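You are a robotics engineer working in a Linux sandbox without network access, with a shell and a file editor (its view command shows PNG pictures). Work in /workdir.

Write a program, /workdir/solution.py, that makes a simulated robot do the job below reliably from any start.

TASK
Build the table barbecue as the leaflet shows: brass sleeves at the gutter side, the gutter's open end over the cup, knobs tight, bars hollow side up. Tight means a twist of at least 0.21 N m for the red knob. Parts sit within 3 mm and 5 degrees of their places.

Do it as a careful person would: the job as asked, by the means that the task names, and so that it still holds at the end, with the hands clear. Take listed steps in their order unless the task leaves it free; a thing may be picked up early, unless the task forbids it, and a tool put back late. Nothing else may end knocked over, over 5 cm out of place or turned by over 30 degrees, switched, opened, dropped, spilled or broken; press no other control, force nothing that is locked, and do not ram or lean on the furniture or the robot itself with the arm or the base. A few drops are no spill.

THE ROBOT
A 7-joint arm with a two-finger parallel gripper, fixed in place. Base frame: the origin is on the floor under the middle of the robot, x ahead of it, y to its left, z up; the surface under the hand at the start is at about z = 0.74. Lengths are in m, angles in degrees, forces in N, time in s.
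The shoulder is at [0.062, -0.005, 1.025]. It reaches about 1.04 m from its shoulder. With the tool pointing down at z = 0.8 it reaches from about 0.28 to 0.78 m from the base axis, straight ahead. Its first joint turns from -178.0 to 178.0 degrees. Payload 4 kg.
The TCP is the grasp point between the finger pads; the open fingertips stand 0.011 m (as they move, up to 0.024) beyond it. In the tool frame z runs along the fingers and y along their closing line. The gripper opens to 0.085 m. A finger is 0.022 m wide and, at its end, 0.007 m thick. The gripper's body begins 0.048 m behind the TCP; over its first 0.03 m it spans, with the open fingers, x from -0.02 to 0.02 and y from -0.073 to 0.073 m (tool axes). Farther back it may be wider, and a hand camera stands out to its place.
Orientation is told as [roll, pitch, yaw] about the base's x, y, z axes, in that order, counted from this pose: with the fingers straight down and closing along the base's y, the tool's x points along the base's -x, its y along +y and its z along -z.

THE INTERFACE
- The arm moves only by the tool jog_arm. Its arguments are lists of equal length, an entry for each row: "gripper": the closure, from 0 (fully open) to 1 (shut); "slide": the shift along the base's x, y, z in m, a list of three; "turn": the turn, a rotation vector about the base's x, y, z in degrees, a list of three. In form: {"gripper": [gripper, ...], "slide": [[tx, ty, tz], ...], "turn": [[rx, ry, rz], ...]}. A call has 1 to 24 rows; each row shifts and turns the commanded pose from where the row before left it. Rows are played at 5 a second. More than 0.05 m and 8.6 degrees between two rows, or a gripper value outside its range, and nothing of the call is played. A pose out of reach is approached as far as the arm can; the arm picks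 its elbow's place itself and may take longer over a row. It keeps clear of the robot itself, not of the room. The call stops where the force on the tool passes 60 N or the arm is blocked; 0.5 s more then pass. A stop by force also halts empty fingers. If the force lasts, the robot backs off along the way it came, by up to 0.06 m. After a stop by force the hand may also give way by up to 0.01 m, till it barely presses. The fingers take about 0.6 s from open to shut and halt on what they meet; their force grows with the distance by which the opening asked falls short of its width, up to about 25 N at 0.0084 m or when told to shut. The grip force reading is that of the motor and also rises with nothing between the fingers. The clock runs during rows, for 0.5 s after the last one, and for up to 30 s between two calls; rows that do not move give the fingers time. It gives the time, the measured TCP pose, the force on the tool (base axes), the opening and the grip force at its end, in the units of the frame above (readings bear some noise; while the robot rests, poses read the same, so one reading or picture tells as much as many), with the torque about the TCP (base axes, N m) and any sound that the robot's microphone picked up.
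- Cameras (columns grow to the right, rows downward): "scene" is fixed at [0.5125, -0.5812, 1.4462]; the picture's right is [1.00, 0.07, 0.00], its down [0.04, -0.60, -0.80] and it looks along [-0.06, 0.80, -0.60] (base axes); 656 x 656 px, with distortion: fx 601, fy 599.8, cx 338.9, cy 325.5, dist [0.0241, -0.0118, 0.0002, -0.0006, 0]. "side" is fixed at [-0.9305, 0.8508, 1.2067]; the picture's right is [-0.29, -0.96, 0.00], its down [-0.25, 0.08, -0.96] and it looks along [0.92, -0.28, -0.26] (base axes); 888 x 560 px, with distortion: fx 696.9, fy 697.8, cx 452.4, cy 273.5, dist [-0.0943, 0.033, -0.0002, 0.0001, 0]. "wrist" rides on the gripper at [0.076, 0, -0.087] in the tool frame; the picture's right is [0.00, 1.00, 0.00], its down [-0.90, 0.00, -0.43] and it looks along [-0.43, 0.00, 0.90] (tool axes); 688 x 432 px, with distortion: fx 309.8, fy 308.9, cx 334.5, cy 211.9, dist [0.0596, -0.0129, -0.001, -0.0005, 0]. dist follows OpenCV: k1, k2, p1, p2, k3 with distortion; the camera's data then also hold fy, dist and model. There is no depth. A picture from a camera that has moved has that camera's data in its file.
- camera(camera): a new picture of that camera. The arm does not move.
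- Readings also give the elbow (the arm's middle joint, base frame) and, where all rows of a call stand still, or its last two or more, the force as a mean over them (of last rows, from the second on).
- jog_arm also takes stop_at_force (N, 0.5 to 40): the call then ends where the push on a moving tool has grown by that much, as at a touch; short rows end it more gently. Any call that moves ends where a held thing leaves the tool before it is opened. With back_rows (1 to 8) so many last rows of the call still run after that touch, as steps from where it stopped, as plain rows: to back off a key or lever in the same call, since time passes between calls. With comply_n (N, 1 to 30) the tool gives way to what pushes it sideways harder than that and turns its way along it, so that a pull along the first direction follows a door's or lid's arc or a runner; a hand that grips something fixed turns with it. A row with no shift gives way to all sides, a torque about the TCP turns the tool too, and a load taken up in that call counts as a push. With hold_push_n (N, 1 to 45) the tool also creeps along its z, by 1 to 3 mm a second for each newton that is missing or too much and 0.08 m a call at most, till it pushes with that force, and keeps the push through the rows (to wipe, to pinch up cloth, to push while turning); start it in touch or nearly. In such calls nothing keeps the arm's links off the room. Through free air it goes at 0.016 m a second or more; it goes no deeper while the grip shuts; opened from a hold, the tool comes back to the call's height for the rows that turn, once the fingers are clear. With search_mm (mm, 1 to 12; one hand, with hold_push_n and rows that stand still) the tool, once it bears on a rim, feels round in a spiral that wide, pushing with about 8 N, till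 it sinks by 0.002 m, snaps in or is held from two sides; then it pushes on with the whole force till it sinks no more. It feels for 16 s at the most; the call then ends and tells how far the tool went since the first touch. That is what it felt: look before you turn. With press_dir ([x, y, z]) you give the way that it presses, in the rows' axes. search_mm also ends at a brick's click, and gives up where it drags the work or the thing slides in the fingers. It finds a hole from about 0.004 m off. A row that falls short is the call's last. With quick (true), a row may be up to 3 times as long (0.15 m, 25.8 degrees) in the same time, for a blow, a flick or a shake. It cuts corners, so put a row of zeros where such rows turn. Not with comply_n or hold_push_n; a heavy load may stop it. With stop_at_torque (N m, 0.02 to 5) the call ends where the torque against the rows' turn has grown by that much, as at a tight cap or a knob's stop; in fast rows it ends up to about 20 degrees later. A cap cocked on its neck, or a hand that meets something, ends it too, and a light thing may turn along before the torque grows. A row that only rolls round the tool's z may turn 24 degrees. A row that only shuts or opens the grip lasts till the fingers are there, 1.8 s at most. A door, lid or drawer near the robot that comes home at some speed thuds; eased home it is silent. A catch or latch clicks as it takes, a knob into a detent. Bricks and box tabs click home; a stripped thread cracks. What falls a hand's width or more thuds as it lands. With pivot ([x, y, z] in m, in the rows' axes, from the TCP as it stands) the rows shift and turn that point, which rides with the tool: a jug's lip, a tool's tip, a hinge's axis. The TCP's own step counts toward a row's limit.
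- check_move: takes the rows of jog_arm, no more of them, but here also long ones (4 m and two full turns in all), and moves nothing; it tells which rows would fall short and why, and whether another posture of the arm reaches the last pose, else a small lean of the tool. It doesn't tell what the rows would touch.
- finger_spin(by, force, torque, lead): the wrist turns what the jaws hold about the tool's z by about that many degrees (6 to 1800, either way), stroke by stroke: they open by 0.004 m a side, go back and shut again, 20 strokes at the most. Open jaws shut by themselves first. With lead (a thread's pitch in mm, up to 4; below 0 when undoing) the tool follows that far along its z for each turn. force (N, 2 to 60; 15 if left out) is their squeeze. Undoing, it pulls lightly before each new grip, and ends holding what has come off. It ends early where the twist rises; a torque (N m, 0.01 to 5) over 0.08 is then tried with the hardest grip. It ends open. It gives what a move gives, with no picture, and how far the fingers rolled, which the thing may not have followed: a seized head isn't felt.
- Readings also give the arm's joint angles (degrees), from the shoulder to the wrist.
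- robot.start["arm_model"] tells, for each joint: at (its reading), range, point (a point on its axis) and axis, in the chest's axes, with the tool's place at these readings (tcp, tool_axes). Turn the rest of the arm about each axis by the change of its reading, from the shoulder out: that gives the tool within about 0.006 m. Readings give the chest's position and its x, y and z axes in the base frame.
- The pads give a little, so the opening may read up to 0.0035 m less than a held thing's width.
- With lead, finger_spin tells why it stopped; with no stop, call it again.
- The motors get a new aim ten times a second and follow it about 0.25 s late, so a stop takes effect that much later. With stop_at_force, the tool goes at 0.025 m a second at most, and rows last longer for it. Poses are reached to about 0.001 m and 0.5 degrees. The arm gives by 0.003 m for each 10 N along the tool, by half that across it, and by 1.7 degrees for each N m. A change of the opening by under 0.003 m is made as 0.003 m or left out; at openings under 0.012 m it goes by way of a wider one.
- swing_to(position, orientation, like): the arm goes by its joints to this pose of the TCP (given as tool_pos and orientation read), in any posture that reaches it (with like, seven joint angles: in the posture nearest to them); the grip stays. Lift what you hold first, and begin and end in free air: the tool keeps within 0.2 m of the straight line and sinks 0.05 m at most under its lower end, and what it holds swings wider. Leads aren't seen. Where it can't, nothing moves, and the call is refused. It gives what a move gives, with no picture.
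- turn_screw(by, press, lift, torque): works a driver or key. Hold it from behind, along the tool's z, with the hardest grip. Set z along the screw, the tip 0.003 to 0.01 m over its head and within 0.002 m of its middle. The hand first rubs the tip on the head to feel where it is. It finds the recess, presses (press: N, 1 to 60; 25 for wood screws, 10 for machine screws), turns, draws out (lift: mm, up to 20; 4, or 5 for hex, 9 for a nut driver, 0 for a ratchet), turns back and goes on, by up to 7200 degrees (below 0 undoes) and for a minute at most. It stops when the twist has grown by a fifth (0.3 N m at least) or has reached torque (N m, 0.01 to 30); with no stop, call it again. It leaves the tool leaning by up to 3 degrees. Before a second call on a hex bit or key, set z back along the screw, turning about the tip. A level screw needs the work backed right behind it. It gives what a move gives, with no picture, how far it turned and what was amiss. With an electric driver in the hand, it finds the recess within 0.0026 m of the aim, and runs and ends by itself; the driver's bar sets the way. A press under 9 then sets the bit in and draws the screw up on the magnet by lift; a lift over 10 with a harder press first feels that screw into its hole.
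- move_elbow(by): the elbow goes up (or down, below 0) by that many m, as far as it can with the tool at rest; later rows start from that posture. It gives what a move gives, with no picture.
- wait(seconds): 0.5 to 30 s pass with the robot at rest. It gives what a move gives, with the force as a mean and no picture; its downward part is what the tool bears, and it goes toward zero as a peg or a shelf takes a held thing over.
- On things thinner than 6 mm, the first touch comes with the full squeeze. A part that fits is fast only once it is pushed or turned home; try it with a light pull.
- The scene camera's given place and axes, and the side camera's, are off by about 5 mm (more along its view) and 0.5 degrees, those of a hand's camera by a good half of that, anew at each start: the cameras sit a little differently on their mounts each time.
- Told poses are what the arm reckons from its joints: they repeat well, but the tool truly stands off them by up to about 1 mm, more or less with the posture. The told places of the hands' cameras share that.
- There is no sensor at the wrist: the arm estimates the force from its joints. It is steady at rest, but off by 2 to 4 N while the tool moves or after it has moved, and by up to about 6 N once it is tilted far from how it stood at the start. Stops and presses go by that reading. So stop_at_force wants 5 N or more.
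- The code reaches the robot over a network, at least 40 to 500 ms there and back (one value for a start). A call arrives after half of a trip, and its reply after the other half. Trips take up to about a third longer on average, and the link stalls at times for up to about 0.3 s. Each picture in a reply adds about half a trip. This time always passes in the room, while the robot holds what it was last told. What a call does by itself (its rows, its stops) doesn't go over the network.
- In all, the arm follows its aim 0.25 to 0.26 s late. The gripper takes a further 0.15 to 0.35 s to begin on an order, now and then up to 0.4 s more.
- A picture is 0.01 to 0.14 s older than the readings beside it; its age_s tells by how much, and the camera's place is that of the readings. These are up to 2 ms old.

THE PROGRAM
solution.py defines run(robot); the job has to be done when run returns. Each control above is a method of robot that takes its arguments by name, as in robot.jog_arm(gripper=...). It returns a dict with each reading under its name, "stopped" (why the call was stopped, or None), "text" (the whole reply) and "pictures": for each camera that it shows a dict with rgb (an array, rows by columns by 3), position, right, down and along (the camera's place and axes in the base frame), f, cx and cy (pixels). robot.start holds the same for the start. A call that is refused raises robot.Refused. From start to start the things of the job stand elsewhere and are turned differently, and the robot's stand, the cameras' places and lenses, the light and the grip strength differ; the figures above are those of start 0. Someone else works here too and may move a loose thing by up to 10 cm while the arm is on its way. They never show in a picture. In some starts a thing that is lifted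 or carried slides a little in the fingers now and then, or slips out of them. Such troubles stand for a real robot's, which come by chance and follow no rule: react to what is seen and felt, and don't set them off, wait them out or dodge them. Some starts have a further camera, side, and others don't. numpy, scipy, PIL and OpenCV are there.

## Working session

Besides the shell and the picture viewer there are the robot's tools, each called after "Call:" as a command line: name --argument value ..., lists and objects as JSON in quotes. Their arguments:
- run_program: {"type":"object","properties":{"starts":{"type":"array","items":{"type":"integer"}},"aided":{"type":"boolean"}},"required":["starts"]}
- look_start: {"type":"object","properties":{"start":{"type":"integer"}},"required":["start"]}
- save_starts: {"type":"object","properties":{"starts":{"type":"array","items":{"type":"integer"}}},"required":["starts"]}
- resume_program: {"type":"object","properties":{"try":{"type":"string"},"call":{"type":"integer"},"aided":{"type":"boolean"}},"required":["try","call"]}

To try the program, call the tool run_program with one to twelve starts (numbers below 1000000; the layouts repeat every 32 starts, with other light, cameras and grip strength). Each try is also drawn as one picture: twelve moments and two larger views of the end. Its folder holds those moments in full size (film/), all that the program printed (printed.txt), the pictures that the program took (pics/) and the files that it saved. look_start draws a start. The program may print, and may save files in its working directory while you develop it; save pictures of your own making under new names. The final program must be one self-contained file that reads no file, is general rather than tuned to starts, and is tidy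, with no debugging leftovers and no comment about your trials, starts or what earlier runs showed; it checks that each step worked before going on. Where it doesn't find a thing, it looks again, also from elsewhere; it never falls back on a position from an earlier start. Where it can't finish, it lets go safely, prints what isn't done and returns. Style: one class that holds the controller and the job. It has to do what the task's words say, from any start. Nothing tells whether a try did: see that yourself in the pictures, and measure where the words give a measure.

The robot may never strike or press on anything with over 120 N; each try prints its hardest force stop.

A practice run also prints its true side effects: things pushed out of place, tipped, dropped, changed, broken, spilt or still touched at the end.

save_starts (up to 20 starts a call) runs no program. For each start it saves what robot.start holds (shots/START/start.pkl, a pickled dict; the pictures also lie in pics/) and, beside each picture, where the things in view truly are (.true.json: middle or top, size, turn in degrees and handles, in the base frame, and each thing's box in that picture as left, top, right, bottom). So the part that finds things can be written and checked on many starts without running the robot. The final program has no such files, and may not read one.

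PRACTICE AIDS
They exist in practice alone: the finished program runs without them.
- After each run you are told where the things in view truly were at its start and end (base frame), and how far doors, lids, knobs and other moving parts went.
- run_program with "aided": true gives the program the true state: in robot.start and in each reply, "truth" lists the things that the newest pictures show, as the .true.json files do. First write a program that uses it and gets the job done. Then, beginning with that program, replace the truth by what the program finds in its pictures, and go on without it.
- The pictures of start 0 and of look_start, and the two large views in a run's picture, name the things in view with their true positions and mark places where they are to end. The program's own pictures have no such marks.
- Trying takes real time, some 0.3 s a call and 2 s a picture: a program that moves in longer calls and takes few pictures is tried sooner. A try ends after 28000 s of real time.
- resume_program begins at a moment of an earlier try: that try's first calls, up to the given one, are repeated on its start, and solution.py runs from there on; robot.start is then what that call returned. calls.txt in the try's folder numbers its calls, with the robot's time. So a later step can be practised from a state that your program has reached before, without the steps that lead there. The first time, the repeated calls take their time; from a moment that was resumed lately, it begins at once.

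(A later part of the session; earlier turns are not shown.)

```bash
cd /workdir && cat src/60_plan.py src/70_handle.py
```

```text
    # ------------------------------------------------------------------ planning

    @staticmethod
    def grip_width(kind):
        return KINDS[kind].size[1] * MM

    def grip_pose(self, kind, pitch, cant=0.0):
        """The tool in a part's frame: the camera towards +x, the fingers pitched that way and canted about x."""
        width = self.grip_width(kind)
        height = max(KINDS[kind].tips * MM, (width / 2 + 0.0115) * abs(math.sin(cant)) + 1.5 * MM) + 0.011 * math.sin(pitch)
        tips = self.pose([(self.shapes[kind].high[2] - height) / 2 * math.tan(pitch), 0, height],
                         turn=Rot.from_euler('x', cant).as_matrix())
        return tips @ self.hand_pose([0, 0, 0], math.pi, (0, -pitch, 0)) @ self.pose([0, 0, -self.tip_length(width)])

    def turnings(self, kind, T):
        """The poses at which a part looks as it does at T."""
        yaws = np.arange(0, 360, 15) if KINDS[kind].round else (0,) if kind == 'gutter' else (0, 180)
        return [T @ self.pose(yaw=yaw * DEG) for yaw in yaws]

    def strain(self, T, rise):
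        """How awkward a tool pose, and the one that lies rise (m) over it, are for the arm; inf out of reach."""
        stretches = [self.stretch(T), self.stretch(self.shifted(T, rise * UP))]
        turn = abs(self.wrist_turn(T))
        if min(stretches) < STRETCH[0] or max(stretches) > STRETCH[1] or turn > WRIST_TURN:
            return math.inf
        inward = -T[:2, 2] @ (T[:2, 3] - self.shoulder[:2]) / np.linalg.norm(T[:2, 3] - self.shoulder[:2])
        if inward > 0.12 + max(0, 0.55 - max(stretches)) * 2.5:
            return math.inf
        return (max(0, max(stretches) - 0.69) / 0.03 + max(0, 0.32 - min(stretches)) / 0.06
                + 0.2 * (turn / WRIST_TURN) ** 2 + max(0, turn - 120 * DEG))

    def crowding(self, hand, T, things):
        """A cost for how near the hand at T comes to things; inf where it touches one, or the table."""
        if self.clearance(hand, T, []) < MM or self.clearance(hand, T, [self.leaflet], table=False) < 0.015:
            return math.inf
        room = self.clearance(hand, T, things, table=False)
        return max(0, 1 - room / 0.008) ** 2 if room > 0 else math.inf

    def best_hold(self, kind, poses, grip, rise, things, spare):
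        """Of poses of a part, the one that the hand can best hold with a grip: (cost, pose)."""
        hand = self.hand_shape(self.grip_width(kind) + spare)
        best = (math.inf, None)
        for cost, T in sorted(((self.strain(T @ grip, rise), T) for T in poses), key=lambda entry: entry[0]):
            if cost >= best[0]:
                break
            best = min(best, (cost + self.crowding(hand, T @ grip, things), T), key=lambda entry: entry[0])
        return best

    def stroke(self, foot, grip, things):
        """The best clockwise stroke of the hand about an upright knob: its cost, first yaw and length (rad)."""
        hand, step = self.hand_shape(self.grip_width('knob') + 0.012), 10 * DEG
        yaws = self.bearing(foot) + np.arange(13, -14, -1) * step
        tools = [self.pose(foot, yaw) @ grip for yaw in yaws]
        free = [self.strain(T, 0.015) < 1.0 and self.crowding(hand, T, things) < math.inf for T in tools]
        options = [((18 - n) / 9 + abs(k + n / 2 - 13) / 50, yaws[k], n * step)
                   for n in range(5, 19) for k in range(len(yaws) - n) if all(free[k:k + n + 1])]
        return min(options, default=(math.inf, 0.0, 0.0))

    def place_pose(self, kind, place):
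        """A place of the leaflet, in the base's frame."""
        turn = Rot.from_euler('yz', [-BAR_SLOPE, math.pi / 2]) if kind == 'bar' else Rot.identity()
        return self.pose(np.array(place) * MM, turn=turn.as_matrix())

    def rolled(self, kind, T, roll):
        """A pose, tipped about its front lower edge by roll (rad) so that its top comes towards the gutter's side."""
        turn = Rot.from_rotvec(roll * self.base.pose[:3, 0]).as_matrix() @ T[:3, :3]
        return self.pose(T[:3, 3] + self.grip_width(kind) / 2 * math.sin(roll) * UP, turn=turn)

    def best_release(self, step, grip, things):
        """The best pose in which to bring a part to a step's place with a grip: (cost, pose, roll)."""
        place = self.base.pose @ step.local
        if step.kind == 'knob' and step.listed:
            cost, yaw, _ = self.stroke(place[:3, 3] + THREAD_LENGTH * UP, grip, things)
            return cost, self.pose(place[:3, 3], yaw), 0.0
        best = (math.inf, None, 0.0)
        for roll in np.arange(MOST_ROLL.get(step.kind, 0) * step.listed + 1) * DEG:
            if roll / (3 * DEG) < best[0]:
                poses = [self.rolled(step.kind, T, roll) for T in self.turnings(step.kind, place)]
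                cost, goal = self.best_hold(step.kind, poses, grip, step.entry + 0.008, things, 0.006)
                best = min(best, (cost + roll / (3 * DEG), goal, roll), key=lambda entry: entry[0])
        return best

    def plan(self, part, step):
        """The best way to take a part and to bring it to a step's place with one grip, or None.

        Only a part that is merely put down elsewhere may be gripped at a cant.
        """
        kind, things = part.kind, self.things(but=part)
        cants = (0,) if step.listed or KINDS[kind].round else (0, 8, -8, 15, -15, 22, -22, 28, -28)
        grips = [(abs(pitch - KINDS[kind].pitch) / 40 + abs(cant) / 8, pitch, cant, way)
                 for pitch in range(0, 46, 5) for cant in cants for way in ((0, 180) if kind == 'gutter' else (0,))]
        best = Obj(cost=math.inf)
        for cost, pitch, cant, way in sorted(grips):
            grip = self.pose(yaw=way * DEG) @ self.grip_pose(kind, pitch * DEG, cant * DEG)
            taking, source = self.best_hold(kind, self.turnings(kind, part.pose), grip, 0.03, things, 0.008)
            if cost + taking < best.cost:
                placing, goal, roll = self.best_release(step, grip, things)
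                if cost + taking + placing < best.cost:
                    best = Obj(cost=cost + taking + placing, part=part, step=step, grip=grip, cant=cant, roll=roll,
                               pitch=pitch,  # dev
                               way_round=np.linalg.inv(part.pose) @ source, goal=np.linalg.inv(self.base.pose) @ goal)
        return best if best.cost < math.inf else None

    def free_spots(self, part):
        """Steps that would put a part on a free piece of the table within easy reach, the nearest first."""
        kind, things = part.kind, self.things(but=part)
        frame = np.linalg.inv(self.base.pose) @ self.table.pose
        spots = [frame @ self.pose([x, y, 0], yaw * DEG)
                 for x in np.arange(-0.5, 0.51, 0.025) for y in np.arange(-0.3, 0.11, 0.025)
                 for yaw in ((0,) if KINDS[kind].round else range(0, 360 if kind == 'gutter' else 180, 30))]

        def effort(local):
            at = (self.base.pose @ local)[:3, 3]
            return 3 * abs(np.linalg.norm((at - self.shoulder)[:2]) - 0.52) + np.linalg.norm(at - part.pose[:3, 3])

        for local in sorted(spots, key=effort):
            T = self.base.pose @ local
            if (self.on_table(self.apply(T, self.shapes[kind].skin), 0.025).all()
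                    and self.clearance(self.shapes[kind], T, things, table=False) > 0.019):
                yield Obj(kind=kind, local=local, entry=0.002, listed=False)

    def plan_halfway(self, part, step):
        """A plan that puts a part down where it can be gripped better for a step, or None."""
        for _, spot in zip(range(30), self.free_spots(part)):
            plan = self.plan(part, spot)
            if plan:
                lying, part.pose = part.pose, self.base.pose @ spot.local
                onward = self.plan(part, step)
                part.pose = lying
                if onward:
                    return plan
        return None

    def choose(self, step):
        """The plan for a step. A part that lies askew comes first, and one grip is better than two."""
        loose = [part for part in self.parts if part.kind == step.kind and part.place is None]
        for parts in ([part for part in loose if not self.on_its_foot(part.pose)], loose):
            plan = min(filter(None, (self.plan(part, step) for part in parts)), key=lambda plan: plan.cost, default=None)
            plan = plan or next(filter(None, (self.plan_halfway(part, step) for part in parts)), None)
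            if plan:
                return plan
        return None

    # ------------------------------------------------------------------ taking and placing

    def recheck(self, part, view, slack, slide=0.0):
        """Fits a part anew where it was last seen. True if it is still there."""
        others = self.things(but=part)
        fit = self.fit_lying(part.kind, part.pose, [view], others, slack, (8, 5, 3, 2, 1.5), slide)
        ends = self.ends_match(part.kind, fit.pose, [view], others) if slide and not KINDS[part.kind].round else 0.0
        self.log('  recheck', fit.share, fit.seen, self.show(fit.pose, part.pose), ends)  # dev
        if fit.share < 0.38 or fit.seen < 40 or ends < -4:
            return False
        part.pose = fit.pose
        return True

    def holding(self):
        return self.held is not None and abs(self.width - self.grip_width(self.held.part.kind)) < 0.005

    def take(self, plan):
        """Grips a part as planned and lifts it. True if it is in the hand."""
        part, width = plan.part, self.grip_width(plan.part.kind)

        def tool_for(rise):
            return self.shifted(part.pose @ plan.way_round @ plan.grip, rise * UP)

        self.closure = 0.0
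        if not (self.travel(self.within_reach(tool_for(0.11))) and self.recheck(part, self.look(), 0.004, 0.012)):
            return False
        self.closure = 1 - (width + 0.008) / FULL_OPENING
        rise = self.shapes[part.kind].high[2] - KINDS[part.kind].tips * MM + 0.008
        if self.move(tool_for(rise), pace=0.025) or not self.recheck(part, self.look(), 0.002):
            return False
        self.settle(tool_for(rise), 0.6 * MM)
        gap = self.lower(tool_for(0), 0.003 if plan.cant else 0.0)
        self.log('  down', gap / MM, self.show(self.tool, tool_for(0)), self.state['force'])  # dev
        if gap > 0.003:
            return False
        self.set_opening(width - 0.012)
        self.log('  shut', self.width / MM, self.state['gripper_force'], self.state['force'])  # dev
        part.pose = part.pose @ plan.way_round
        grip = np.linalg.inv(plan.grip)
        self.held = Obj(part=part, grip=grip)
        if not self.holding():
            return False
        if KINDS[part.kind].round:
            self.recheck(part, self.look(), 0.002)
        grip[::2, 3] = (np.linalg.inv(self.tool) @ part.pose)[::2, 3]
        stop = self.rise(0.04, pace=0.012, **({} if self.on_its_foot(part.pose) else {'stop_at_force': 14}))
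        self.log('  lifted', stop, self.width / MM, self.state['force'], self.state['ft_torque'])  # dev
        return not stop and self.holding()

    def lower(self, goal, past):
        """Goes straight down till the tool is past (m) under a goal's height, or bears. Returns how far over it it is."""
        for _ in range(4):
            height = self.tool[2, 3]
            if height - goal[2, 3] < 0.5 * MM - past:
                break
            stop = self.move(self.shifted(self.aim, (goal[2, 3] - past - height) * UP), pace=0.003, stop_at_force=8)
            if not stop or self.tool[2, 3] > height - 0.7 * MM or self.tool[2, 3] < goal[2, 3] + MM:
                break
        return self.tool[2, 3] - goal[2, 3]

    def see_held(self, view):
        """Checks how the part sits in the hand, and follows a slide. False if it is gone."""
        if not self.holding():
            return False
        kind, T = self.held.part.kind, view.tool @ self.held.grip
        sunk = [0.0001, 0.0005, 0.004, 0.005, 0.005, 0] if KINDS[kind].round else [0.002, 0.0004, 0.002, 0.005, 0.04, 0.004]
        reaches = (10, 6, 4, 3, 2)
        fit = max((self.fit_part(kind, self.shifted(T, -drop * UP), [view], sunk, (), reaches, 0.008)
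                   for drop in (0, 0.004, 0.008)), key=lambda fit: fit.share)
        if KINDS[kind].round:
            pushed = self.fit_part(kind, fit.pose, [view], [0.002, 0.001, 0.002, 0.05, 0.1, 0], (), reaches)
            fit = pushed if pushed.share > fit.share + 0.12 else fit
        before, after = (self.project(view, self.apply(P, fit.local)) for P in (T, fit.pose))
        moved = np.linalg.norm(after - before, axis=1).mean() if fit.seen else 0.0
        self.log('  held', fit.share, fit.seen, self.show(fit.pose, T), 'px', moved, '' if KINDS[kind].round else self.ends_match(kind, fit.pose, [view]))  # dev
        if fit.share > 0.35:
            seen = fit.pose if moved > 2.5 else self.shifted(T, (fit.pose - T)[2, 3] * UP)
            self.held.grip = np.linalg.inv(view.tool) @ seen
        return True

    def see_base(self, views):
        """The base's pose as it shows from here; None if it is not where it stood."""
        others = [part for part in self.parts if not (self.held and part is self.held.part)]
        if self.held:
            others.append(Obj(kind=self.held.part.kind, pose=views[-1].tool @ self.held.grip))
        fit = self.fit(self.shapes['base'], self.base.pose, views, [0.001, 0.001, 0.0005, 0.0005, 0.0005, 0.001],
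                       others, (6, 4, 3, 2))
        self.log('  base', fit.share, fit.seen, self.show(fit.pose))  # dev
        return fit.pose if fit.share > 0.28 or fit.seen < 100 else None

    def tool_at(self, plan, base, rise):
        """The tool pose that has the held part rise (m) over its planned goal."""
        return self.shifted(base @ plan.goal, rise * UP) @ np.linalg.inv(self.held.grip)

    def bring(self, plan):
        """Carries the held part to just over its place. Returns the base's pose as seen there, or None."""
        step, base = plan.step, self.base.pose
        if not self.travel(self.within_reach(self.tool_at(plan, base, step.entry + 0.02))):
            return None
        for rise, tolerance in ((0.008, 1.0), (0.004, 0.3 * MM)):
            view = self.look()
            if not self.see_held(view):
                return None
            base = self.see_base([view]) if step.listed else base
            if base is None or not self.settle(self.tool_at(plan, base, step.entry + rise), tolerance, stop_at_force=15):
                self.log('NOTE bring', self.state['stopped'])  # dev
                return None
        self.log('  over', self.show(self.tool @ self.held.grip, base @ plan.goal), self.state['force'])  # dev
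        return base

    def feel_in(self):
        """Feels round for the hole or the post under the held part."""
        self.play([self.aim] * 2, hold_push_n=8, search_mm=3.5, press_dir=[0, 0, -1])
        self.log('  felt', self.state['text'][-260:].replace('\n', ' | '))  # dev
        self.aim = self.tool.copy()

    def put(self, plan):
        """Brings the held part to its place and sets it in. True if it went in."""
        step, rest, past = plan.step, 0.0, 0.0025
        if step.kind == 'knob' and step.listed:
            rest = THREAD_LENGTH
        elif step.kind == 'rail' and plan.roll > 5 * DEG:
            # A tipped rail would bind farther down the posts; let go here, it rights itself and slides down.
            tip = plan.roll
            rest, past = step.entry - ((9.3 * math.cos(tip) - 7.6) / math.sin(tip) + 9 * math.sin(tip)) * MM, 0.0
        for _ in range(3):
            base = self.bring(plan)
            if base is None:
                return False
            gap = self.lower(self.tool_at(plan, base, rest), past)
            self.log('  set', gap / MM, self.show(self.tool @ self.held.grip, base @ plan.goal), self.state['force'], self.state['stopped'])  # dev
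            if gap > 0.0018 and step.listed and self.see_held(self.look()):
                if step.entry > 0.0095 and (self.tool - self.tool_at(plan, base, rest))[2, 3] > 0.0015:
                    self.feel_in()
                gap = self.lower(self.tool_at(plan, base, rest), past)
                self.log('  set', gap / MM, self.show(self.tool @ self.held.grip, base @ plan.goal), self.state['force'], self.state['stopped'])  # dev
            if not self.holding():
                return False
            if gap < (0.002 if step.kind == 'knob' else 0.0028) or not step.listed:
                return True
            self.move(self.tool_at(plan, base, step.entry + 0.012), pace=0.01)
        return False

    def put_aside(self):
        """Puts the held part down on a free piece of the table. True if it stands there."""
        part, grip = self.held.part, np.linalg.inv(self.held.grip)
        for _, spot in zip(range(60), self.free_spots(part)):
            cost, goal, _ = self.best_release(spot, grip, self.things(but=part))
            if cost < math.inf:
                part.pose = goal
                return self.put(Obj(step=spot, roll=0.0, goal=np.linalg.inv(self.base.pose) @ goal))
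        return False

    def let_go(self, spare=0.006):
        """Opens a little, and draws the hand up and away."""
        if self.held:
            self.set_opening(min(max(self.width, self.grip_width(self.held.part.kind)) + spare, FULL_OPENING))
        self.held = None
        self.rise(0.035, pace=0.015)
        self.closure = 0.0
        self.rise(0.065)

    def misfit(self, part, local, views):
        """How far a part is from a pose of the base's frame, as a share of what is allowed; inf if it does not show."""
        base, others = self.see_base(views), self.things(but=part)
        if base is None:
            return math.inf
        want = base @ local
        fit = self.fit_part(part.kind, want, views, [0.002, 0.002, 0.001, 0.02, 0.01, 0.01], others, slide=0.01)
        self.log('  placed', fit.share, fit.seen, self.show(fit.pose, want), '' if KINDS[part.kind].round else self.ends_match(part.kind, fit.pose, views, others))  # dev
        if fit.share < 0.42 or fit.seen < 30:
            return math.inf
        part.pose = fit.pose
        if part.kind == 'gutter' and self.angle_between(self.gutter_way(fit.pose, views, others), fit.pose) > 90:
            part.pose = fit.pose @ self.pose(yaw=math.pi)
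        return max(np.linalg.norm((part.pose - want)[:3, 3]) / (3 * MM), self.angle_between(part.pose, want) / 5)

    def inspect(self, part, local):
        """Like misfit; where one picture leaves doubt, it looks from three sides."""
        part.pose = self.base.pose @ local
        misfit = self.misfit(part, local, [self.look()])
        if misfit > 0.6:
            part.pose = self.base.pose @ local
            views = self.views_of(part.pose[:3, 3])
            self.follow_base(views)
            misfit = self.misfit(part, local, views)
        return misfit
```

```bash
cd /workdir && cat src/80_knobs.py src/90_job.py; cat dev/cond.py dev/grade.py dev/resume.py; ls runs
```

```text
    # ------------------------------------------------------------------ knobs

    def turn_about(self, foot, angle, sink=0.0):
        """Turns the hand clockwise about the upright through a point, sinking by sink (m); the grip moves first."""
        n = max(1, math.ceil(abs(angle) / (8.4 * DEG)))
        about = self.pose(foot + (self.aim - self.tool)[:3, 3])
        local = np.linalg.inv(about) @ self.aim
        return self.play([about @ self.pose(-t * sink * UP, -t * angle) @ local for t in np.arange(n + 1) / n])

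    def start_thread(self, plan):
        """Gives the held knob its first stroke. Returns how far (rad) it has yet to go."""
        seat = (self.base.pose @ plan.goal)[:3, 3]
        _, _, length = self.stroke(seat + THREAD_LENGTH * UP, plan.grip, self.things(but=plan.part))
        self.turn_about((self.tool @ self.held.grip)[:3, 3], length, THREAD_LEAD * length + 0.5 * MM)
        self.log('  first stroke', length / DEG, self.show(self.tool @ self.held.grip, self.base.pose @ plan.step.local), self.state['force'], self.state['stopped'])  # dev
        return THREAD_LENGTH / THREAD_LEAD - length

    def see_knob(self, part, seat):
        """Fits a knob on its post, with its height over the seat; None if it does not show."""
        view, free, others = self.look(), [0.001, 0.001, 0.002, 0.005, 0.005], self.things(but=part)
        fit = max((self.fit_part('knob', self.pose(seat + z * UP), [view], free, others) for z in (0, 0.004, 0.008)),
                  key=lambda fit: fit.share)
        fit.height = fit.pose[2, 3] - seat[2]
        self.log('  knob', fit.share, self.show(fit.pose, self.pose(seat)), 'ridge %.1f' % (fit.ridge % RIDGE / DEG))  # dev
        return fit if fit.share > 0.33 else None

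    def try_knob(self, seat, angle):
        """Turns the knob by an angle, at first in small steps. Returns the greatest twist (N m) that it stood."""
        idle, twists = max(self.state['ft_torque'][2], 0.0), []
        for step in [RIDGE / 5] * 5 + [angle - RIDGE]:
            self.turn_about(seat, step)
            twists.append(self.state['ft_torque'][2] - idle)
            if twists[-1] > 3 * TIGHT:
                break
        self.log('    twist', '%.2f' % max(twists), idle, np.round(twists, 2), self.width / MM, self.state['gripper_force'])  # dev
        return max(twists)

    def tighten(self, part, step, left):
        """Screws a started knob home by about left (rad). True if it stays still under a twist over the one asked.

        The squeeze is held low, so that the fingers ride over the ridges before the thread takes harm.
        """
        things, seat = self.things(but=part), (self.base.pose @ step.local)[:3, 3]
        seat[:2] = (seat[:2] + part.pose[:2, 3]) / 2
        grips = [self.grip_pose('knob', pitch * DEG) for pitch in range(0, 46, 5)]
        (cost, first, room), grip = min(((self.stroke(seat, grip, things), grip) for grip in grips),
                                        key=lambda entry: entry[0][0])

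        def foot():
            return seat + max(left, 0) * THREAD_LEAD * UP

        self.closure = loose = 1 - 0.04 / FULL_OPENING
        if cost == math.inf or not self.travel(self.within_reach(self.pose(foot() + 0.025 * UP, first) @ grip)):
            return False
        squeeze, ridge, twist = 0.0215, None, 0.0
        for _ in range(2 * int(left / room) + 20):
            self.settle(self.pose(foot(), first) @ grip, 0.8 * MM)
            if left > 0:
                angle = min(room, left + RIDGE)
                self.closure = 1 - squeeze / FULL_OPENING
                stop = self.turn_about(foot(), angle, THREAD_LEAD * min(angle, left))
                self.log('    stroke %.0f w %.1f' % (angle / DEG, self.width / MM), self.show(self.tool @ np.linalg.inv(grip), self.pose(foot())), self.state['force'], self.state['ft_torque'], stop)  # dev
                left -= angle
            else:
                seen = self.see_knob(part, seat)
                if seen is None or seen.height > 0.007:
                    return False
                if seen.height > 0.003:
                    left, ridge = (seen.height - MM) / THREAD_LEAD, None
                    continue
                if ridge is not None and abs(wrap((seen.ridge - ridge) * 12)) < 12 * 4 * DEG:
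                    if twist > 1.8 * TIGHT or squeeze < 0.017:
                        return twist > 1.2 * TIGHT
                    squeeze -= 0.003
                ridge, lost = seen.ridge, (first - seen.ridge - RIDGE / 2) % RIDGE
                self.turn_about(seat, lost)
                self.closure = 1 - squeeze / FULL_OPENING
                twist = self.try_knob(seat, 2.5 * RIDGE if room - lost > 2.5 * RIDGE else 1.5 * RIDGE)
            self.closure = loose
            self.turn_about(foot(), wrap(self.yaw_of(self.tool @ np.linalg.inv(grip)) - first + room / 2) - room / 2)
        return False

    # ------------------------------------------------------------------ the job

    def install(self, step):
        """Does one step of the leaflet. True if its part is in place."""
        for tries in range(8):
            plan = self.choose(step)
            if plan is None:
                self.log('NO PLAN', step.kind)  # dev
                if tries > 2:
                    break
                self.look_again()
                continue
            part = plan.part
            self.log('STEP', step.kind, self.show(plan.goal, np.eye(4)), 'pitch', plan.pitch, 'roll', round(plan.roll / DEG), 'cost', plan.cost, 'from', self.show(part.pose))  # dev
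            taken = self.take(plan)
            if taken and self.put(plan):
                if self.finish(plan, 0.85 if tries < 3 else 1.0):
                    return True
                continue
            self.log('FAILED', self.width / MM, self.state['stopped'], 'held at', self.held and self.show(self.tool @ self.held.grip))  # dev
            aside = taken and self.holding() and self.put_aside()
            last = self.tool @ self.held.grip if self.held else part.pose
            self.let_go()
            self.tell(part.kind)  # dev
            place = self.base.pose @ step.local
            if aside:
                self.follow_base(self.views_of(place[:3, 3]))
            elif self.search(part, last, step) and self.near(part.pose, place, 0.004, 181) and step.kind != 'knob':
                if self.inspect(part, step.local) < 0.85:
                    part.pose, part.place = self.base.pose @ step.local, step
                    return True
        return False

    def finish(self, plan, allowed):
        """Lets go of a part that went in, tightens a knob, and checks the outcome. True if the step is done."""
        part, step = plan.part, plan.step
        screwed = step.kind == 'knob' and step.listed
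        left = self.start_thread(plan) if screwed else 0.0
        self.let_go(0.006 + 0.04 * math.sin(plan.roll))
        if not step.listed:
            part.pose = self.base.pose @ step.local
            return False
        misfit = self.inspect(part, self.shifted(step.local, left * THREAD_LEAD * UP))
        if screwed and misfit < 1.5:
            step.slack = not self.tighten(part, step, left)
            self.log('  tight', not step.slack)  # dev
            self.let_go()
            misfit = self.inspect(part, step.local)
        if misfit < allowed:
            part.pose, part.place = self.base.pose @ step.local, step
        elif misfit > 2:
            self.search(part, part.pose, step)
        if misfit >= allowed: self.log('NOTE misfit', misfit); self.tell(part.kind)  # dev
        return misfit < allowed

    def final_check(self):
        """Looks the barbecue over, and counts a part as loose again that has left its place."""
        views = self.views_of(self.base.pose[:3, 3] + 0.06 * UP)
        self.follow_base(views)
        for part in [part for part in self.parts if part.place and part.kind in ('cup', 'gutter', 'bar')]:
            step = part.place
            if self.misfit(part, step.local, views) > 1:
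                self.look_at((self.base.pose @ step.local)[:3, 3], 0.2)
                if self.inspect(part, step.local) > 1.2:
                    part.place = None
                    self.search(part, part.pose, step)
                    continue
            part.pose = self.base.pose @ step.local

    def open_steps(self):
        return [step for step in self.steps if not any(part.place is step for part in self.parts)]

    def build(self):
        """Does the leaflet's steps in their order, as far as it gets."""
        if not self.survey():
            return
        for _ in range(2):
            for step in self.open_steps():
                done = self.install(step)
                self.after(step, done)  # dev
                if not done:
                    return
            self.final_check()
            if not self.open_steps():
                return

    def withdraw(self):
        """Puts down what it holds, and takes the hand clear."""
        if self.holding():
            self.put_aside()
        if self.held:
            self.let_go()
        self.closure = 0.0
        self.rise(max(TABLE + 0.28 - self.tool[2, 3], 0.0))

    def run(self):
        for stage in (self.build, self.withdraw):
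            try:
                stage()
            except self.robot.Refused as refusal:
                print('The robot refused a move:', refusal)
        if self.base is None:
            print('Not done: the base of the barbecue was not found.')
        for step in self.open_steps() if self.base else []:
            print('Not done: step %d, the %s is not in its place.' % (step.number, step.kind))
        for step in self.steps:
            if step.slack:
                print('Not done: step %d, the knob could not be proved tight.' % step.number)
import sys,re
# one line a step
def short(l):
    l=l[7:].strip(); l=re.sub(r'\.(\d)\d+',r'.\1',l) if l.startswith(('set','down','over')) else l
    return l
for d in sys.argv[1:]:
    print('==',d); out=''
    L=open('/workdir/runs/%s/log.txt'%d).read().split('\n'); on=False
    for l in L:
        w=l.split()
        if len(w)<2: continue
        k=w[1]; nums=re.findall(r'-?\d+\.?\d*',l[7:])
        if k=='STEP':
            on=True; print(out); m=re.search(r'STEP (.*?) \[(\S+) (\S+).*pitch (\d+) roll (\d+)',l); out='%s %s p%s r%s:'%(w[0].split('.')[0],m[1][:6],m[4],m[5])
        elif not on: continue
        elif k=='recheck': out+=' rc%s'%w[2][1:4]+('(%s,%s)'%(nums[2],nums[3]) if abs(float(nums[2]))+abs(float(nums[3]))>3.5 else '')
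        elif k=='held':
            px=float(w[w.index('px')+1]); out+=' h%s'%w[2][1:4]+('(%s,%s,%s|%s)'%(nums[2],nums[3],nums[4],nums[6]) if px>2.5 else '')
        elif k=='base' and on: out+=' B(%s,%s,%s|%s)'%(nums[2],nums[3],nums[4],nums[7]) if max(abs(float(x)) for x in nums[2:5])>1.5 or float(nums[0])<.5 else ''
        elif k=='set': out+=' set%.1f'%float(w[2])
        elif k=='down': out+=' down%.1f'%float(w[2]) if abs(float(w[2]))>1.5 else ''
        elif k=='placed': out+=' P%s(%s,%s,%s|%.1f,%.1f,%.1f)'%(w[2][1:4],*nums[2:5],*map(float,nums[5:8]))+(' e%.0f'%float(nums[8]) if len(nums)>8 else '')
        elif k in('lifted','carried'): out+=' '+l[7:].strip()[:70] if w[2]!='None' else ''
        elif k=='twist': out+=' t%s'%nums[2]
        elif k=='knob' and 'ridge' in l: out+=' k%s/%s'%(nums[3],w[-1])
        elif k=='first': out+=' first%s'%nums[3]
        elif k in('tight','FAILED','NO','rescan','felt'): out+=' '+l[7:].strip()[:60 if k!='felt' else 4]
        elif k=='stroke' and w[-1]!='None': out+=' STOP'
        elif k in ('NOTE',): out+=' <'+l[7:].strip()[5:90]+'>'
    print(out)
import sys,json,numpy as np,os
NAMES={'firebrick':'brick','fat cup':'cup','fat gutter':'gutter','notched rail':'rail','short brass sleeve':'brass','long black sleeve':'black','grill bar':'bar'}
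WANT={'brick':[(0,40.4,35.3),(0,-40.4,35.3)],'cup':[(131.6,-120,26)],'gutter':[(0,-116,60)],'brass':[(x,-80,61) for x in(-135,135)],'black':[(x,80,66) for x in(-135,135)],'rail':[(0,80,90),(0,-80,80)],'bar':[(x,0,90.3) for x in range(-100,101,40)]}
for d in sys.argv[1:]:
    f='/workdir/runs/%s/end.json'%d
    if not os.path.exists(f): print(d,'no end'); continue
    j=json.load(open(f)); B=np.linalg.inv(np.array(j['base'])); rows=[]
    for t in j['truth']:
        k=NAMES.get(t['name'])
        if not k: print('?',t); continue
        p=(B@np.r_[t['centre'],1])[:3]*1000; w=np.array(min(WANT[k],key=lambda w:np.linalg.norm(p-w)),float); rows.append((k,p,w,t))
    ref=[(p,w) for k,p,w,t in rows if k in('brass','black','rail') and np.linalg.norm(p-w)<6]
    if len(ref)>2:
        A=np.vstack([[[1,0,-w[1]],[0,1,w[0]]] for p,w in ref]); y=np.concatenate([(p-w)[:2] for p,w in ref]); s=np.linalg.lstsq(A,y,rcond=None)[0]
    else: s=np.zeros(3)
    out=[]
    for k,p,w,t in sorted(rows,key=lambda r:(r[0],r[2][0])):
        e=p-w-[s[0]-s[2]*w[1],s[1]+s[2]*w[0],0]
        if np.linalg.norm(e)>1.6 or t['tilt']>(5 if k=='bar' else 2): out.append('%s(%.1f,%.1f,%.1f|%s)'%(k,*e,t['tilt']))
    print(d,len(rows),'base off %.1f %.1f'%tuple(s[:2]),' '.join(out))
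def resumed(robot, state, start, closure=0.0):
    import pickle
    class P:
        def __getattr__(s, k): return getattr(robot, k)
    p = P(); p.start = pickle.load(open('/workdir/shots/%d/start.pkl' % (start % 32), 'rb'))
    b = Barbecue(p)
    b.__dict__.update(pickle.load(open(state, 'rb')))
    b.closure = closure
    b.aim = None
    b.note(robot.wait(seconds=0.5))
    return b
def dump(b, name):
    import pickle
    pickle.dump(dict(base=b.base,leaflet=b.leaflet,table=b.table,parts=b.parts,mount_error=b.mount_error,wood=b.wood,mount=b.mount,held=b.held,bias=b.bias,sightings=b.sightings),open(name,'wb'))
003_start5
004_start0
005_start0
006_start0
007_start0
008_start0
009_start13
009_start2
009_start27
009_start9
010_start1
011_start1
012_start1
013_start1
014_start1
015_start1
016_start27
016_start4
016_start6
016_start8
017_start12
017_start17
017_start29
017_start3
017_start31
017_start38
017_start7
017_start9
018_start17
018_start22
018_start7
```

```bash
cd /workdir && sed -i "s/out+=' t%s'%nums\[2\]/out+=' t%s'%nums[0]/" dev/cond.py && python dev/cond.py 018_start17 018_start22 018_start7 | cut -c1-330; nproc; free -g | head -2
```

```text
== 018_start17

47 brick p20 r0: rc.73 rc.79 h.94 h.91 set0.1 P.99(0.0,0.1,-1.2|0.2,0.9,0.4) e25
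107 brick p20 r0: rc.77 rc.70 h.92 h.94 set-1.1 P.98(-0.2,0.2,-0.4|0.2,-1.1,0.1) e25
146 cup p15 r0: rc.90 rc.85 rc.85 h.84 h.86 set-0.0 P.87(0.1,1.3,-0.1|-0.2,0.0,-0.0)
183 gutter p20 r0: rc.84 rc.05 FAILED 33.900 None held at None <truth [[-49, -142, 10, 0]]> <follow 0.793 [-0.8 0.1 -0.0 | -0.00 0.00 0.03]> <askew ['0.41/1601', '0.36/1548', '0.34/1511']> rescan {}
204 gutter p10 r0: rc.81 rc.81 h.79 h.79 set1.8 h.80 set1.6 P.84(-0.7,0.7,1.3|-1.2,-0.2,0.0) e7 <follow 0.724 [-1.3 1.6 -0.0 | -0.00 0.00 -0.45]> P.78(2.5,-0.4,-1.6|-2.2,0.2,0.3) e55 <misfit 1.003> <truth []>
270 gutter p20 r0: rc.81 rc.69 h.79(0.2,-0.7,3.7|-0.27) h.73 set2.8 h.76 set2.8 P.82(0.7,-0.2,1.8|-0.9,-0.3,-0.3) e12 <follow 0.700 [0.2 -0.1 -0.0 | -0.00 0.00 0.01]> P.87(0.3,0.3,-1.9|0.4,0.1,-0.1) e46
321 brass  p10 r0: rc.90 rc.87 rc.77 h.79 h.81 set-0.6 P.90(-0.3,0.2,0.2|-0.4,-0.1,-0.0)
363 brass  p10 r0: rc.85 rc.89 rc.76 h.77 B(1.2,-0.6,1.6|-0.03) h.72 B(1.0,-0.3,2.2|0.01) set-1.7 P.82(0.0,0.6,0.0|-0.3,0.0,0.0)
402 black  p15 r0: rc.93 rc.93 rc.73 h.71 h.67 set1.2 P.73(-0.3,-0.5,0.0|0.1,0.1,0.0)
443 black  p20 r0: rc.92 rc.91 rc.84 h.77 h.81 set0.9 P.76(-0.4,0.3,0.1|0.2,0.1,0.0)
485 rail p15 r6: rc.90 rc.85 h.89 h.90 set0.9 P.72(-0.1,-0.2,-0.0|1.1,0.1,-0.1) e52
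526 rail p10 r0: rc.85 rc.81 down-2.5 h.38(-0.3,1.1,1.7|-0.28) h.47 set2.5
568 rail p10 r0: rc.88 rc.87 h.86 h.85 set0.6 P.89(0.5,-0.0,0.8|-0.0,0.1,0.0) e70
605 knob p20 r0: rc.91 rc.68 rc.64 h.68 h.67 set1.4 first7.5 P.78(0.6,-0.7,-0.2|-0.1,0.1,-0.0) k0.4/9.6 t0.39 k0.3/9.1 tight True P.75(-0.3,-0.6,0.2|0.0,0.0,0.0)
890 knob p25 r0: rc.89 rc.73 rc.57 h.65 B(0.8,-1.0,-2.2|0.01) h.75 B(0.8,-1.0,-2.2|0.04) set1.1 first7.2 P.83(-0.9,-0.3,0.1|0.0,-0.0,0.0) k-1.4/28.4 t0.51 k-0.0/28.5 tight True P.77(-0.3,0.6,0.1|-0.3,-0.0,0.0)
1196 knob p10 r0: rc.87 rc.76 rc.65 h.46 h.51 set0.2 first6.9 P.71(-0.2,-0.9,-0.0|0.5,0.1,0.0) k0.5/1.2 t0.32 k0.1/0.9 t0.61 k0.0/27.9 tight True P.67(0.9,0.4,-0.2|-0.1,0.1,-0.0)
1473 knob p25 r0: rc.90 rc.78 rc.84 h.79 h.83 set3.3 h.78 felt set2.3 h.81 B(0.4,0.1,-2.1|-0.07) h.77 set5.9 h.82 felt set2.0 first10.5 P.80(-0.9,-4.0,-0.2|0.7,0.3,0.0) <follow 0.672 [0.1 -3.5 0.0 | -0.00 0.00 -0.66]> P.69(-0.1,-0.0,0.7|0.4,0.1,0.0) k0.7/6.6 t0.45 k0.2/6.5 tight True P.75(0.4,0.2,0.0|0.3,0.2,0.0)
1787 bar p20 r0: rc.97 rc.96 h.88 h.90 set2.3 h.90 set2.3 P.96(0.7,-0.2,-0.1|-0.2,0.1,-0.0) e15
1824 bar p20 r0: rc.94 rc.92 h.90 h.90 set0.9 P.94(1.5,-0.1,-0.4|0.2,0.3,-0.0) e14
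1865 bar p20 r0: rc.94 rc.93 h.88 h.90 set0.6 P.92(0.6,0.2,0.9|0.0,-0.5,-0.1) e9
1906 bar p20 r0: rc.90 rc.94 h.90 h.91 set1.1 P.94(1.2,-0.1,0.3|-0.2,-0.1,-0.0) e14
1951 bar p20 r0: rc.95 rc.97 h.91 h.91 set0.8 P.94(0.1,0.0,-0.2|0.1,0.2,-0.0) e13
1995 bar p20 r0: rc.95 rc.96 h.88 h.90 set1.2 P.94(0.3,0.0,0.3|0.1,-0.2,-0.0) e17 <follow 0.568 [-0.1 0.7 0.0 | -0.00 -0.00 -0.11]> P.91(0.2,0.1,-0.9|0.6,-0.1,0.0) e44 P.86(-0.3,-0.0,-0.2|-0.1,-0.1,-0.0) e47 P.91(-0.2,0.0,-0.0|0.1,-0.2,-0.1) e41 P.83(-1.2,-0.3,0.1|-0.4,-0.3,-0.2) e39 P.86(0.7,0.1,-0.6|0.3,-0.0,-0.0) e39 P.89(1.3
== 018_start22

98 brick p20 r0: rc.73 rc.79 h.95 h.92 set0.5 P.00(0.3,0.5,-1.5|0.3,0.3,0.1) e25
169 brick p20 r0: rc.69 rc.83 h.90 h.95 set-1.3 P.00(0.1,0.1,-1.6|0.3,-0.5,-0.3) e25
213 cup p35 r0: rc.93 rc.94 rc.86 h.95 h.95 set1.4 P.70(-0.5,-0.7,0.1|0.1,-0.0,0.0)
266 gutter p20 r0: rc.84 rc.82 h.83 B(1.1,0.1,-1.7|0.01) h.78 B(1.3,0.4,-2.0|-0.01) set3.0 h.80 set2.8 P.86(-0.2,0.1,-0.2|-0.2,-0.8,0.2) e19
312 brass  p10 r0: rc.79 rc.85 rc.79 h.76 h.72 set-0.4 P.83(-0.2,0.4,0.0|-0.5,-0.1,-0.0)
361 brass  p10 r0: rc.82 rc.85 rc.79 h.77 h.77 set1.0 P.86(0.5,0.2,0.0|-0.5,0.1,0.0)
410 black  p15 r0: rc.95 rc.96 rc.76 h.68 h.65 set1.3 P.72(-0.2,0.2,0.1|-0.1,0.2,0.0)
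458 black  p20 r0: rc.96 rc.95 rc.83 h.80 h.81 set0.8 P.86(-1.2,0.1,0.1|-0.1,-0.1,-0.0)
510 rail p10 r6: rc.91 rc.85 h.85 h.84 set-0.3 P.73(-0.0,0.7,-0.0|0.5,0.1,-0.1) e50
560 rail p25 r0: rc.83 rc.84 h.88 h.88 set-0.5 P.84(-0.3,-0.6,-0.1|-0.1,0.4,0.1) e53
611 knob p20 r0: rc.77 rc.71 rc.62 h.67 h.63 set1.3 first6.9 P.82(0.5,-0.3,-0.1|-0.1,0.1,0.0) k1.8/19.2 t0.33 k0.8/18.0 t0.59 k1.1/5.0 t0.29 k1.3/4.4 t0.38 k1.2/3.9 tight True P.85(-0.3,-0.4,-0.0|0.3,-0.0,-0.0)
1011 knob p25 r0: rc.87 rc.80 rc.62 h.73 B(0.2,0.5,-2.0|0.03) h.80 set1.5 first8.5 P.82(-0.4,1.8,0.1|-0.3,-0.0,0.0) k2.1/28.7 t0.35 k3.1/27.0 k2.6/25.0 t0.41 k2.9/23.9 tight True P.81(0.4,0.6,0.1|-0.2,-0.0,0.0)
1451 knob p10 r0: rc.84 rc.75 rc.73 h.51 h.55 set-0.3 first6.7 P.74(-0.3,-0.1,0.0|0.2,0.0,0.0) k1.1/0.1 t0.33 k1.1/27.8 t0.43 k1.2/6.4 t0.56 k1.1/5.8 tight True P.63(0.7,0.5,0.1|0.3,-0.0,-0.0)
1787 knob p10 r0: rc.72 rc.81 rc.65 h.66 h.66 set0.2 first6.6 P.69(-0.7,-0.0,-0.0|-0.0,0.0,-0.0) k1.3/20.8 t0.24 k0.8/20.0 t0.49 k1.5/7.2 t0.50 k1.4/5.8 tight True P.69(0.2,-0.9,0.3|0.5,0.3,0.0)
2124 bar p20 r0: rc.98 rc.96 h.89 h.91 set1.4 P.96(-0.1,0.2,0.0|0.3,0.2,-0.2) e16
2169 bar p20 r0: rc.94 rc.94 h.90 h.89 set1.4 P.95(1.3,0.1,-0.3|0.2,0.2,-0.2) e12
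2218 bar p20 r0: rc.96 rc.95 h.88 h.89 set0.6 P.96(0.1,0.2,0.2|-0.0,0.2,-0.2) e17
2263 bar p20 r0: rc.97 rc.96 h.89 h.92 set0.9 P.94(0.2,0.2,0.5|0.1,-0.4,-0.2) e13
2313 bar p20 r0: rc.97 rc.90 h.89 h.91 set0.7 P.94(1.7,0.2,-0.4|0.3,0.4,-0.2) e11 <follow 0.656 [0.1 -0.1 0.0 | -0.00 0.00 -0.02]> P.88(1.3,0.2,0.3|0.1,0.0,-0.2) e37
2377 bar p20 r0: rc.97 rc.94 h.90 h.90 set1.1 P.94(1.1,0.4,-0.2|0.3,0.2,-0.2) e16 <follow 0.615 [0.1 -0.4 0.0 | -0.00 -0.00 -0.01]> P.87(0.9,0.6,0.4|0.7,-0.2,-0.1) e24 P.81(0.6,0.6,0.4|0.7,-0.1,-0.2) e37 P.93(0.8,0.3,0.2|0.4,-0.1,-0.2) e49 P.87(-0.1,0.2,0.3|-0.3,0.1,-0.2) e43 P.81(-0.1,-0.1,0.5|-0.4,0.1,-0.2) e39 P.92(1.5,0.1,0.
== 018_start7

50 brick p10 r5: rc.67 rc.82 h.95 h.95 set-0.7 P.99(-0.6,-1.0,-0.9|0.2,0.3,-0.0) e26
110 brick p20 r0: rc.65 rc.00 FAILED 63.200 None held at None <truth [[221, -226, 11, 0]]> <askew ['0.55/669', '0.55/669', '0.55/669']> rescan {}
132 brick p20 r0: rc.86 rc.77 h.89 h.89 set-0.3 P.99(-0.1,0.0,-0.6|0.0,0.1,0.1) e24
177 cup p15 r0: rc.79 rc.85 rc.77 h.88(-1.1,-1.2,-15.1|3.08) h.90 set-0.2 P.75(0.4,1.0,0.6|-0.5,0.0,-0.0)
214 gutter p20 r0: rc.73 rc.83 h.76 h.73 set1.8 h.71 set1.7 P.77(-0.1,0.7,0.1|-0.2,-0.8,-0.2) e22
253 brass  p10 r0: rc.86 rc.88 rc.84 h.74 h.73 set1.6 P.85(-0.7,-0.0,0.2|-0.4,-0.0,0.0)
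294 brass  p10 r0: rc.90 rc.87 rc.73 h.78 h.71 set0.3 P.80(-0.3,0.0,0.0|-0.7,0.0,0.0)
334 black  p25 r0: rc.90 rc.94 rc.81 h.82 h.80 set1.5 P.70(-0.1,-0.2,-0.0|-0.1,-0.1,-0.0)
373 black  p25 r0: rc.95 rc.93 rc.82 h.74 h.71 set1.4 P.76(-0.1,0.5,-0.0|-0.1,-0.0,-0.0)
420 rail p10 r14: rc.86 rc.83 h.88 h.92 set1.0 P.79(-0.2,0.5,-0.1|-0.1,-0.1,-0.1) e47
460 rail p30 r0: rc.90 rc.85 h.89 h.88 set-0.3 P.87(-0.9,-0.3,0.8|-0.1,0.3,0.2) e52
506 knob p30 r0: rc.81 rc.86 rc.80 h.80 h.70 set1.9 h.74 felt set0.1 first7.8 P.89(0.0,-0.3,-0.4|0.2,0.1,0.0) k1.2/25.1 t0.42 k1.3/24.5 tight True P.90(0.4,-0.5,-0.1|0.2,0.1,0.0)
842 knob p30 r0: rc.79 rc.86 rc.75 h.70 h.67 set0.6 first7.8 P.84(-1.0,-0.4,0.1|-0.3,0.1,-0.0) k1.1/22.6 t0.63 k-0.0/22.0 tight True P.82(0.2,0.4,0.2|-0.1,-0.0,0.0)
1157 knob p10 r0: rc.78 rc.77 rc.62 h.45 h.44 set0.4 first7.3 P.71(-0.3,-1.0,-0.1|0.1,-0.1,-0.0) k0.8/21.7 t0.41 k1.0/21.1 tight True P.64(0.9,-0.0,-0.2|-0.2,0.2,0.0)
1407 knob p10 r0: rc.72 rc.70 rc.58 h.58 h.59 set0.1 first7.4 B(-0.8,0.9,-2.1|-0.01) P.68(-0.4,-1.4,0.1|0.0,-0.1,-0.0) k1.1/27.8 t0.44 k1.3/26.7 tight True P.71(1.1,-0.5,0.3|0.3,0.0,0.0)
1665 bar p20 r0: rc.95 rc.88 h.89 h.91 set0.5 P.93(-0.3,0.4,0.7|-0.5,0.3,-0.2) e8
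1709 bar p20 r0: rc.96 rc.96 h.89 h.90 set0.8 P.93(0.1,0.5,0.0|-0.2,-0.1,-0.2) e15
1747 bar p20 r0: rc.91 rc.94 h.90 h.91 set0.2 P.93(0.2,0.7,0.2|-0.0,-0.0,-0.2) e16
1789 bar p20 r0: rc.95 rc.93 lifted stopped in row 4: the held thing left the tool; the commanded p FAILED 12.400 stopped in row 4: the held thing left the tool <truth []> <askew ['0.84/2732', '0.84/2732', '0.84/2732']> rescan {}
1821 bar p20 r0: rc.96 rc.95 h.89 h.92 set0.1 P.94(-0.2,0.5,0.1|0.0,-0.0,-0.1) e13
1874 bar p20 r0: rc.95 rc.96 h.90 h.92 set0.3 P.94(-0.5,0.6,0.3|0.3,-0.0,-0.1) e16
1911 bar p20 r0: rc.93 rc.97 h.90 h.91 set1.3 P.93(1.2,0.7,-0.1|0.3,-0.3,-0.1) e13 <follow 0.584 [-0.6 -0.4 0.0 | -0.00 -0.00 0.15]> P.84(0.2,0.6,-0.6|-0.3,0.1,-0.1) e35 P.85(0.6,0.5,-0.8|-0.1,0.1,-0.1) e47 P.84(1.5,1.1,0.0|-0.8,-0.2,0.1) e19 P.91(0.6,0.6,-0.6|0.3,0.1,-0.1) e52 P.47(-0.8,-0.1,-0.1|-0.0,-0.0,-0.0) P.81(-0.2,0.4,-
2
               total        used        free      shared  buff/cache   available
Mem:               3           0           3           0           0           3
```

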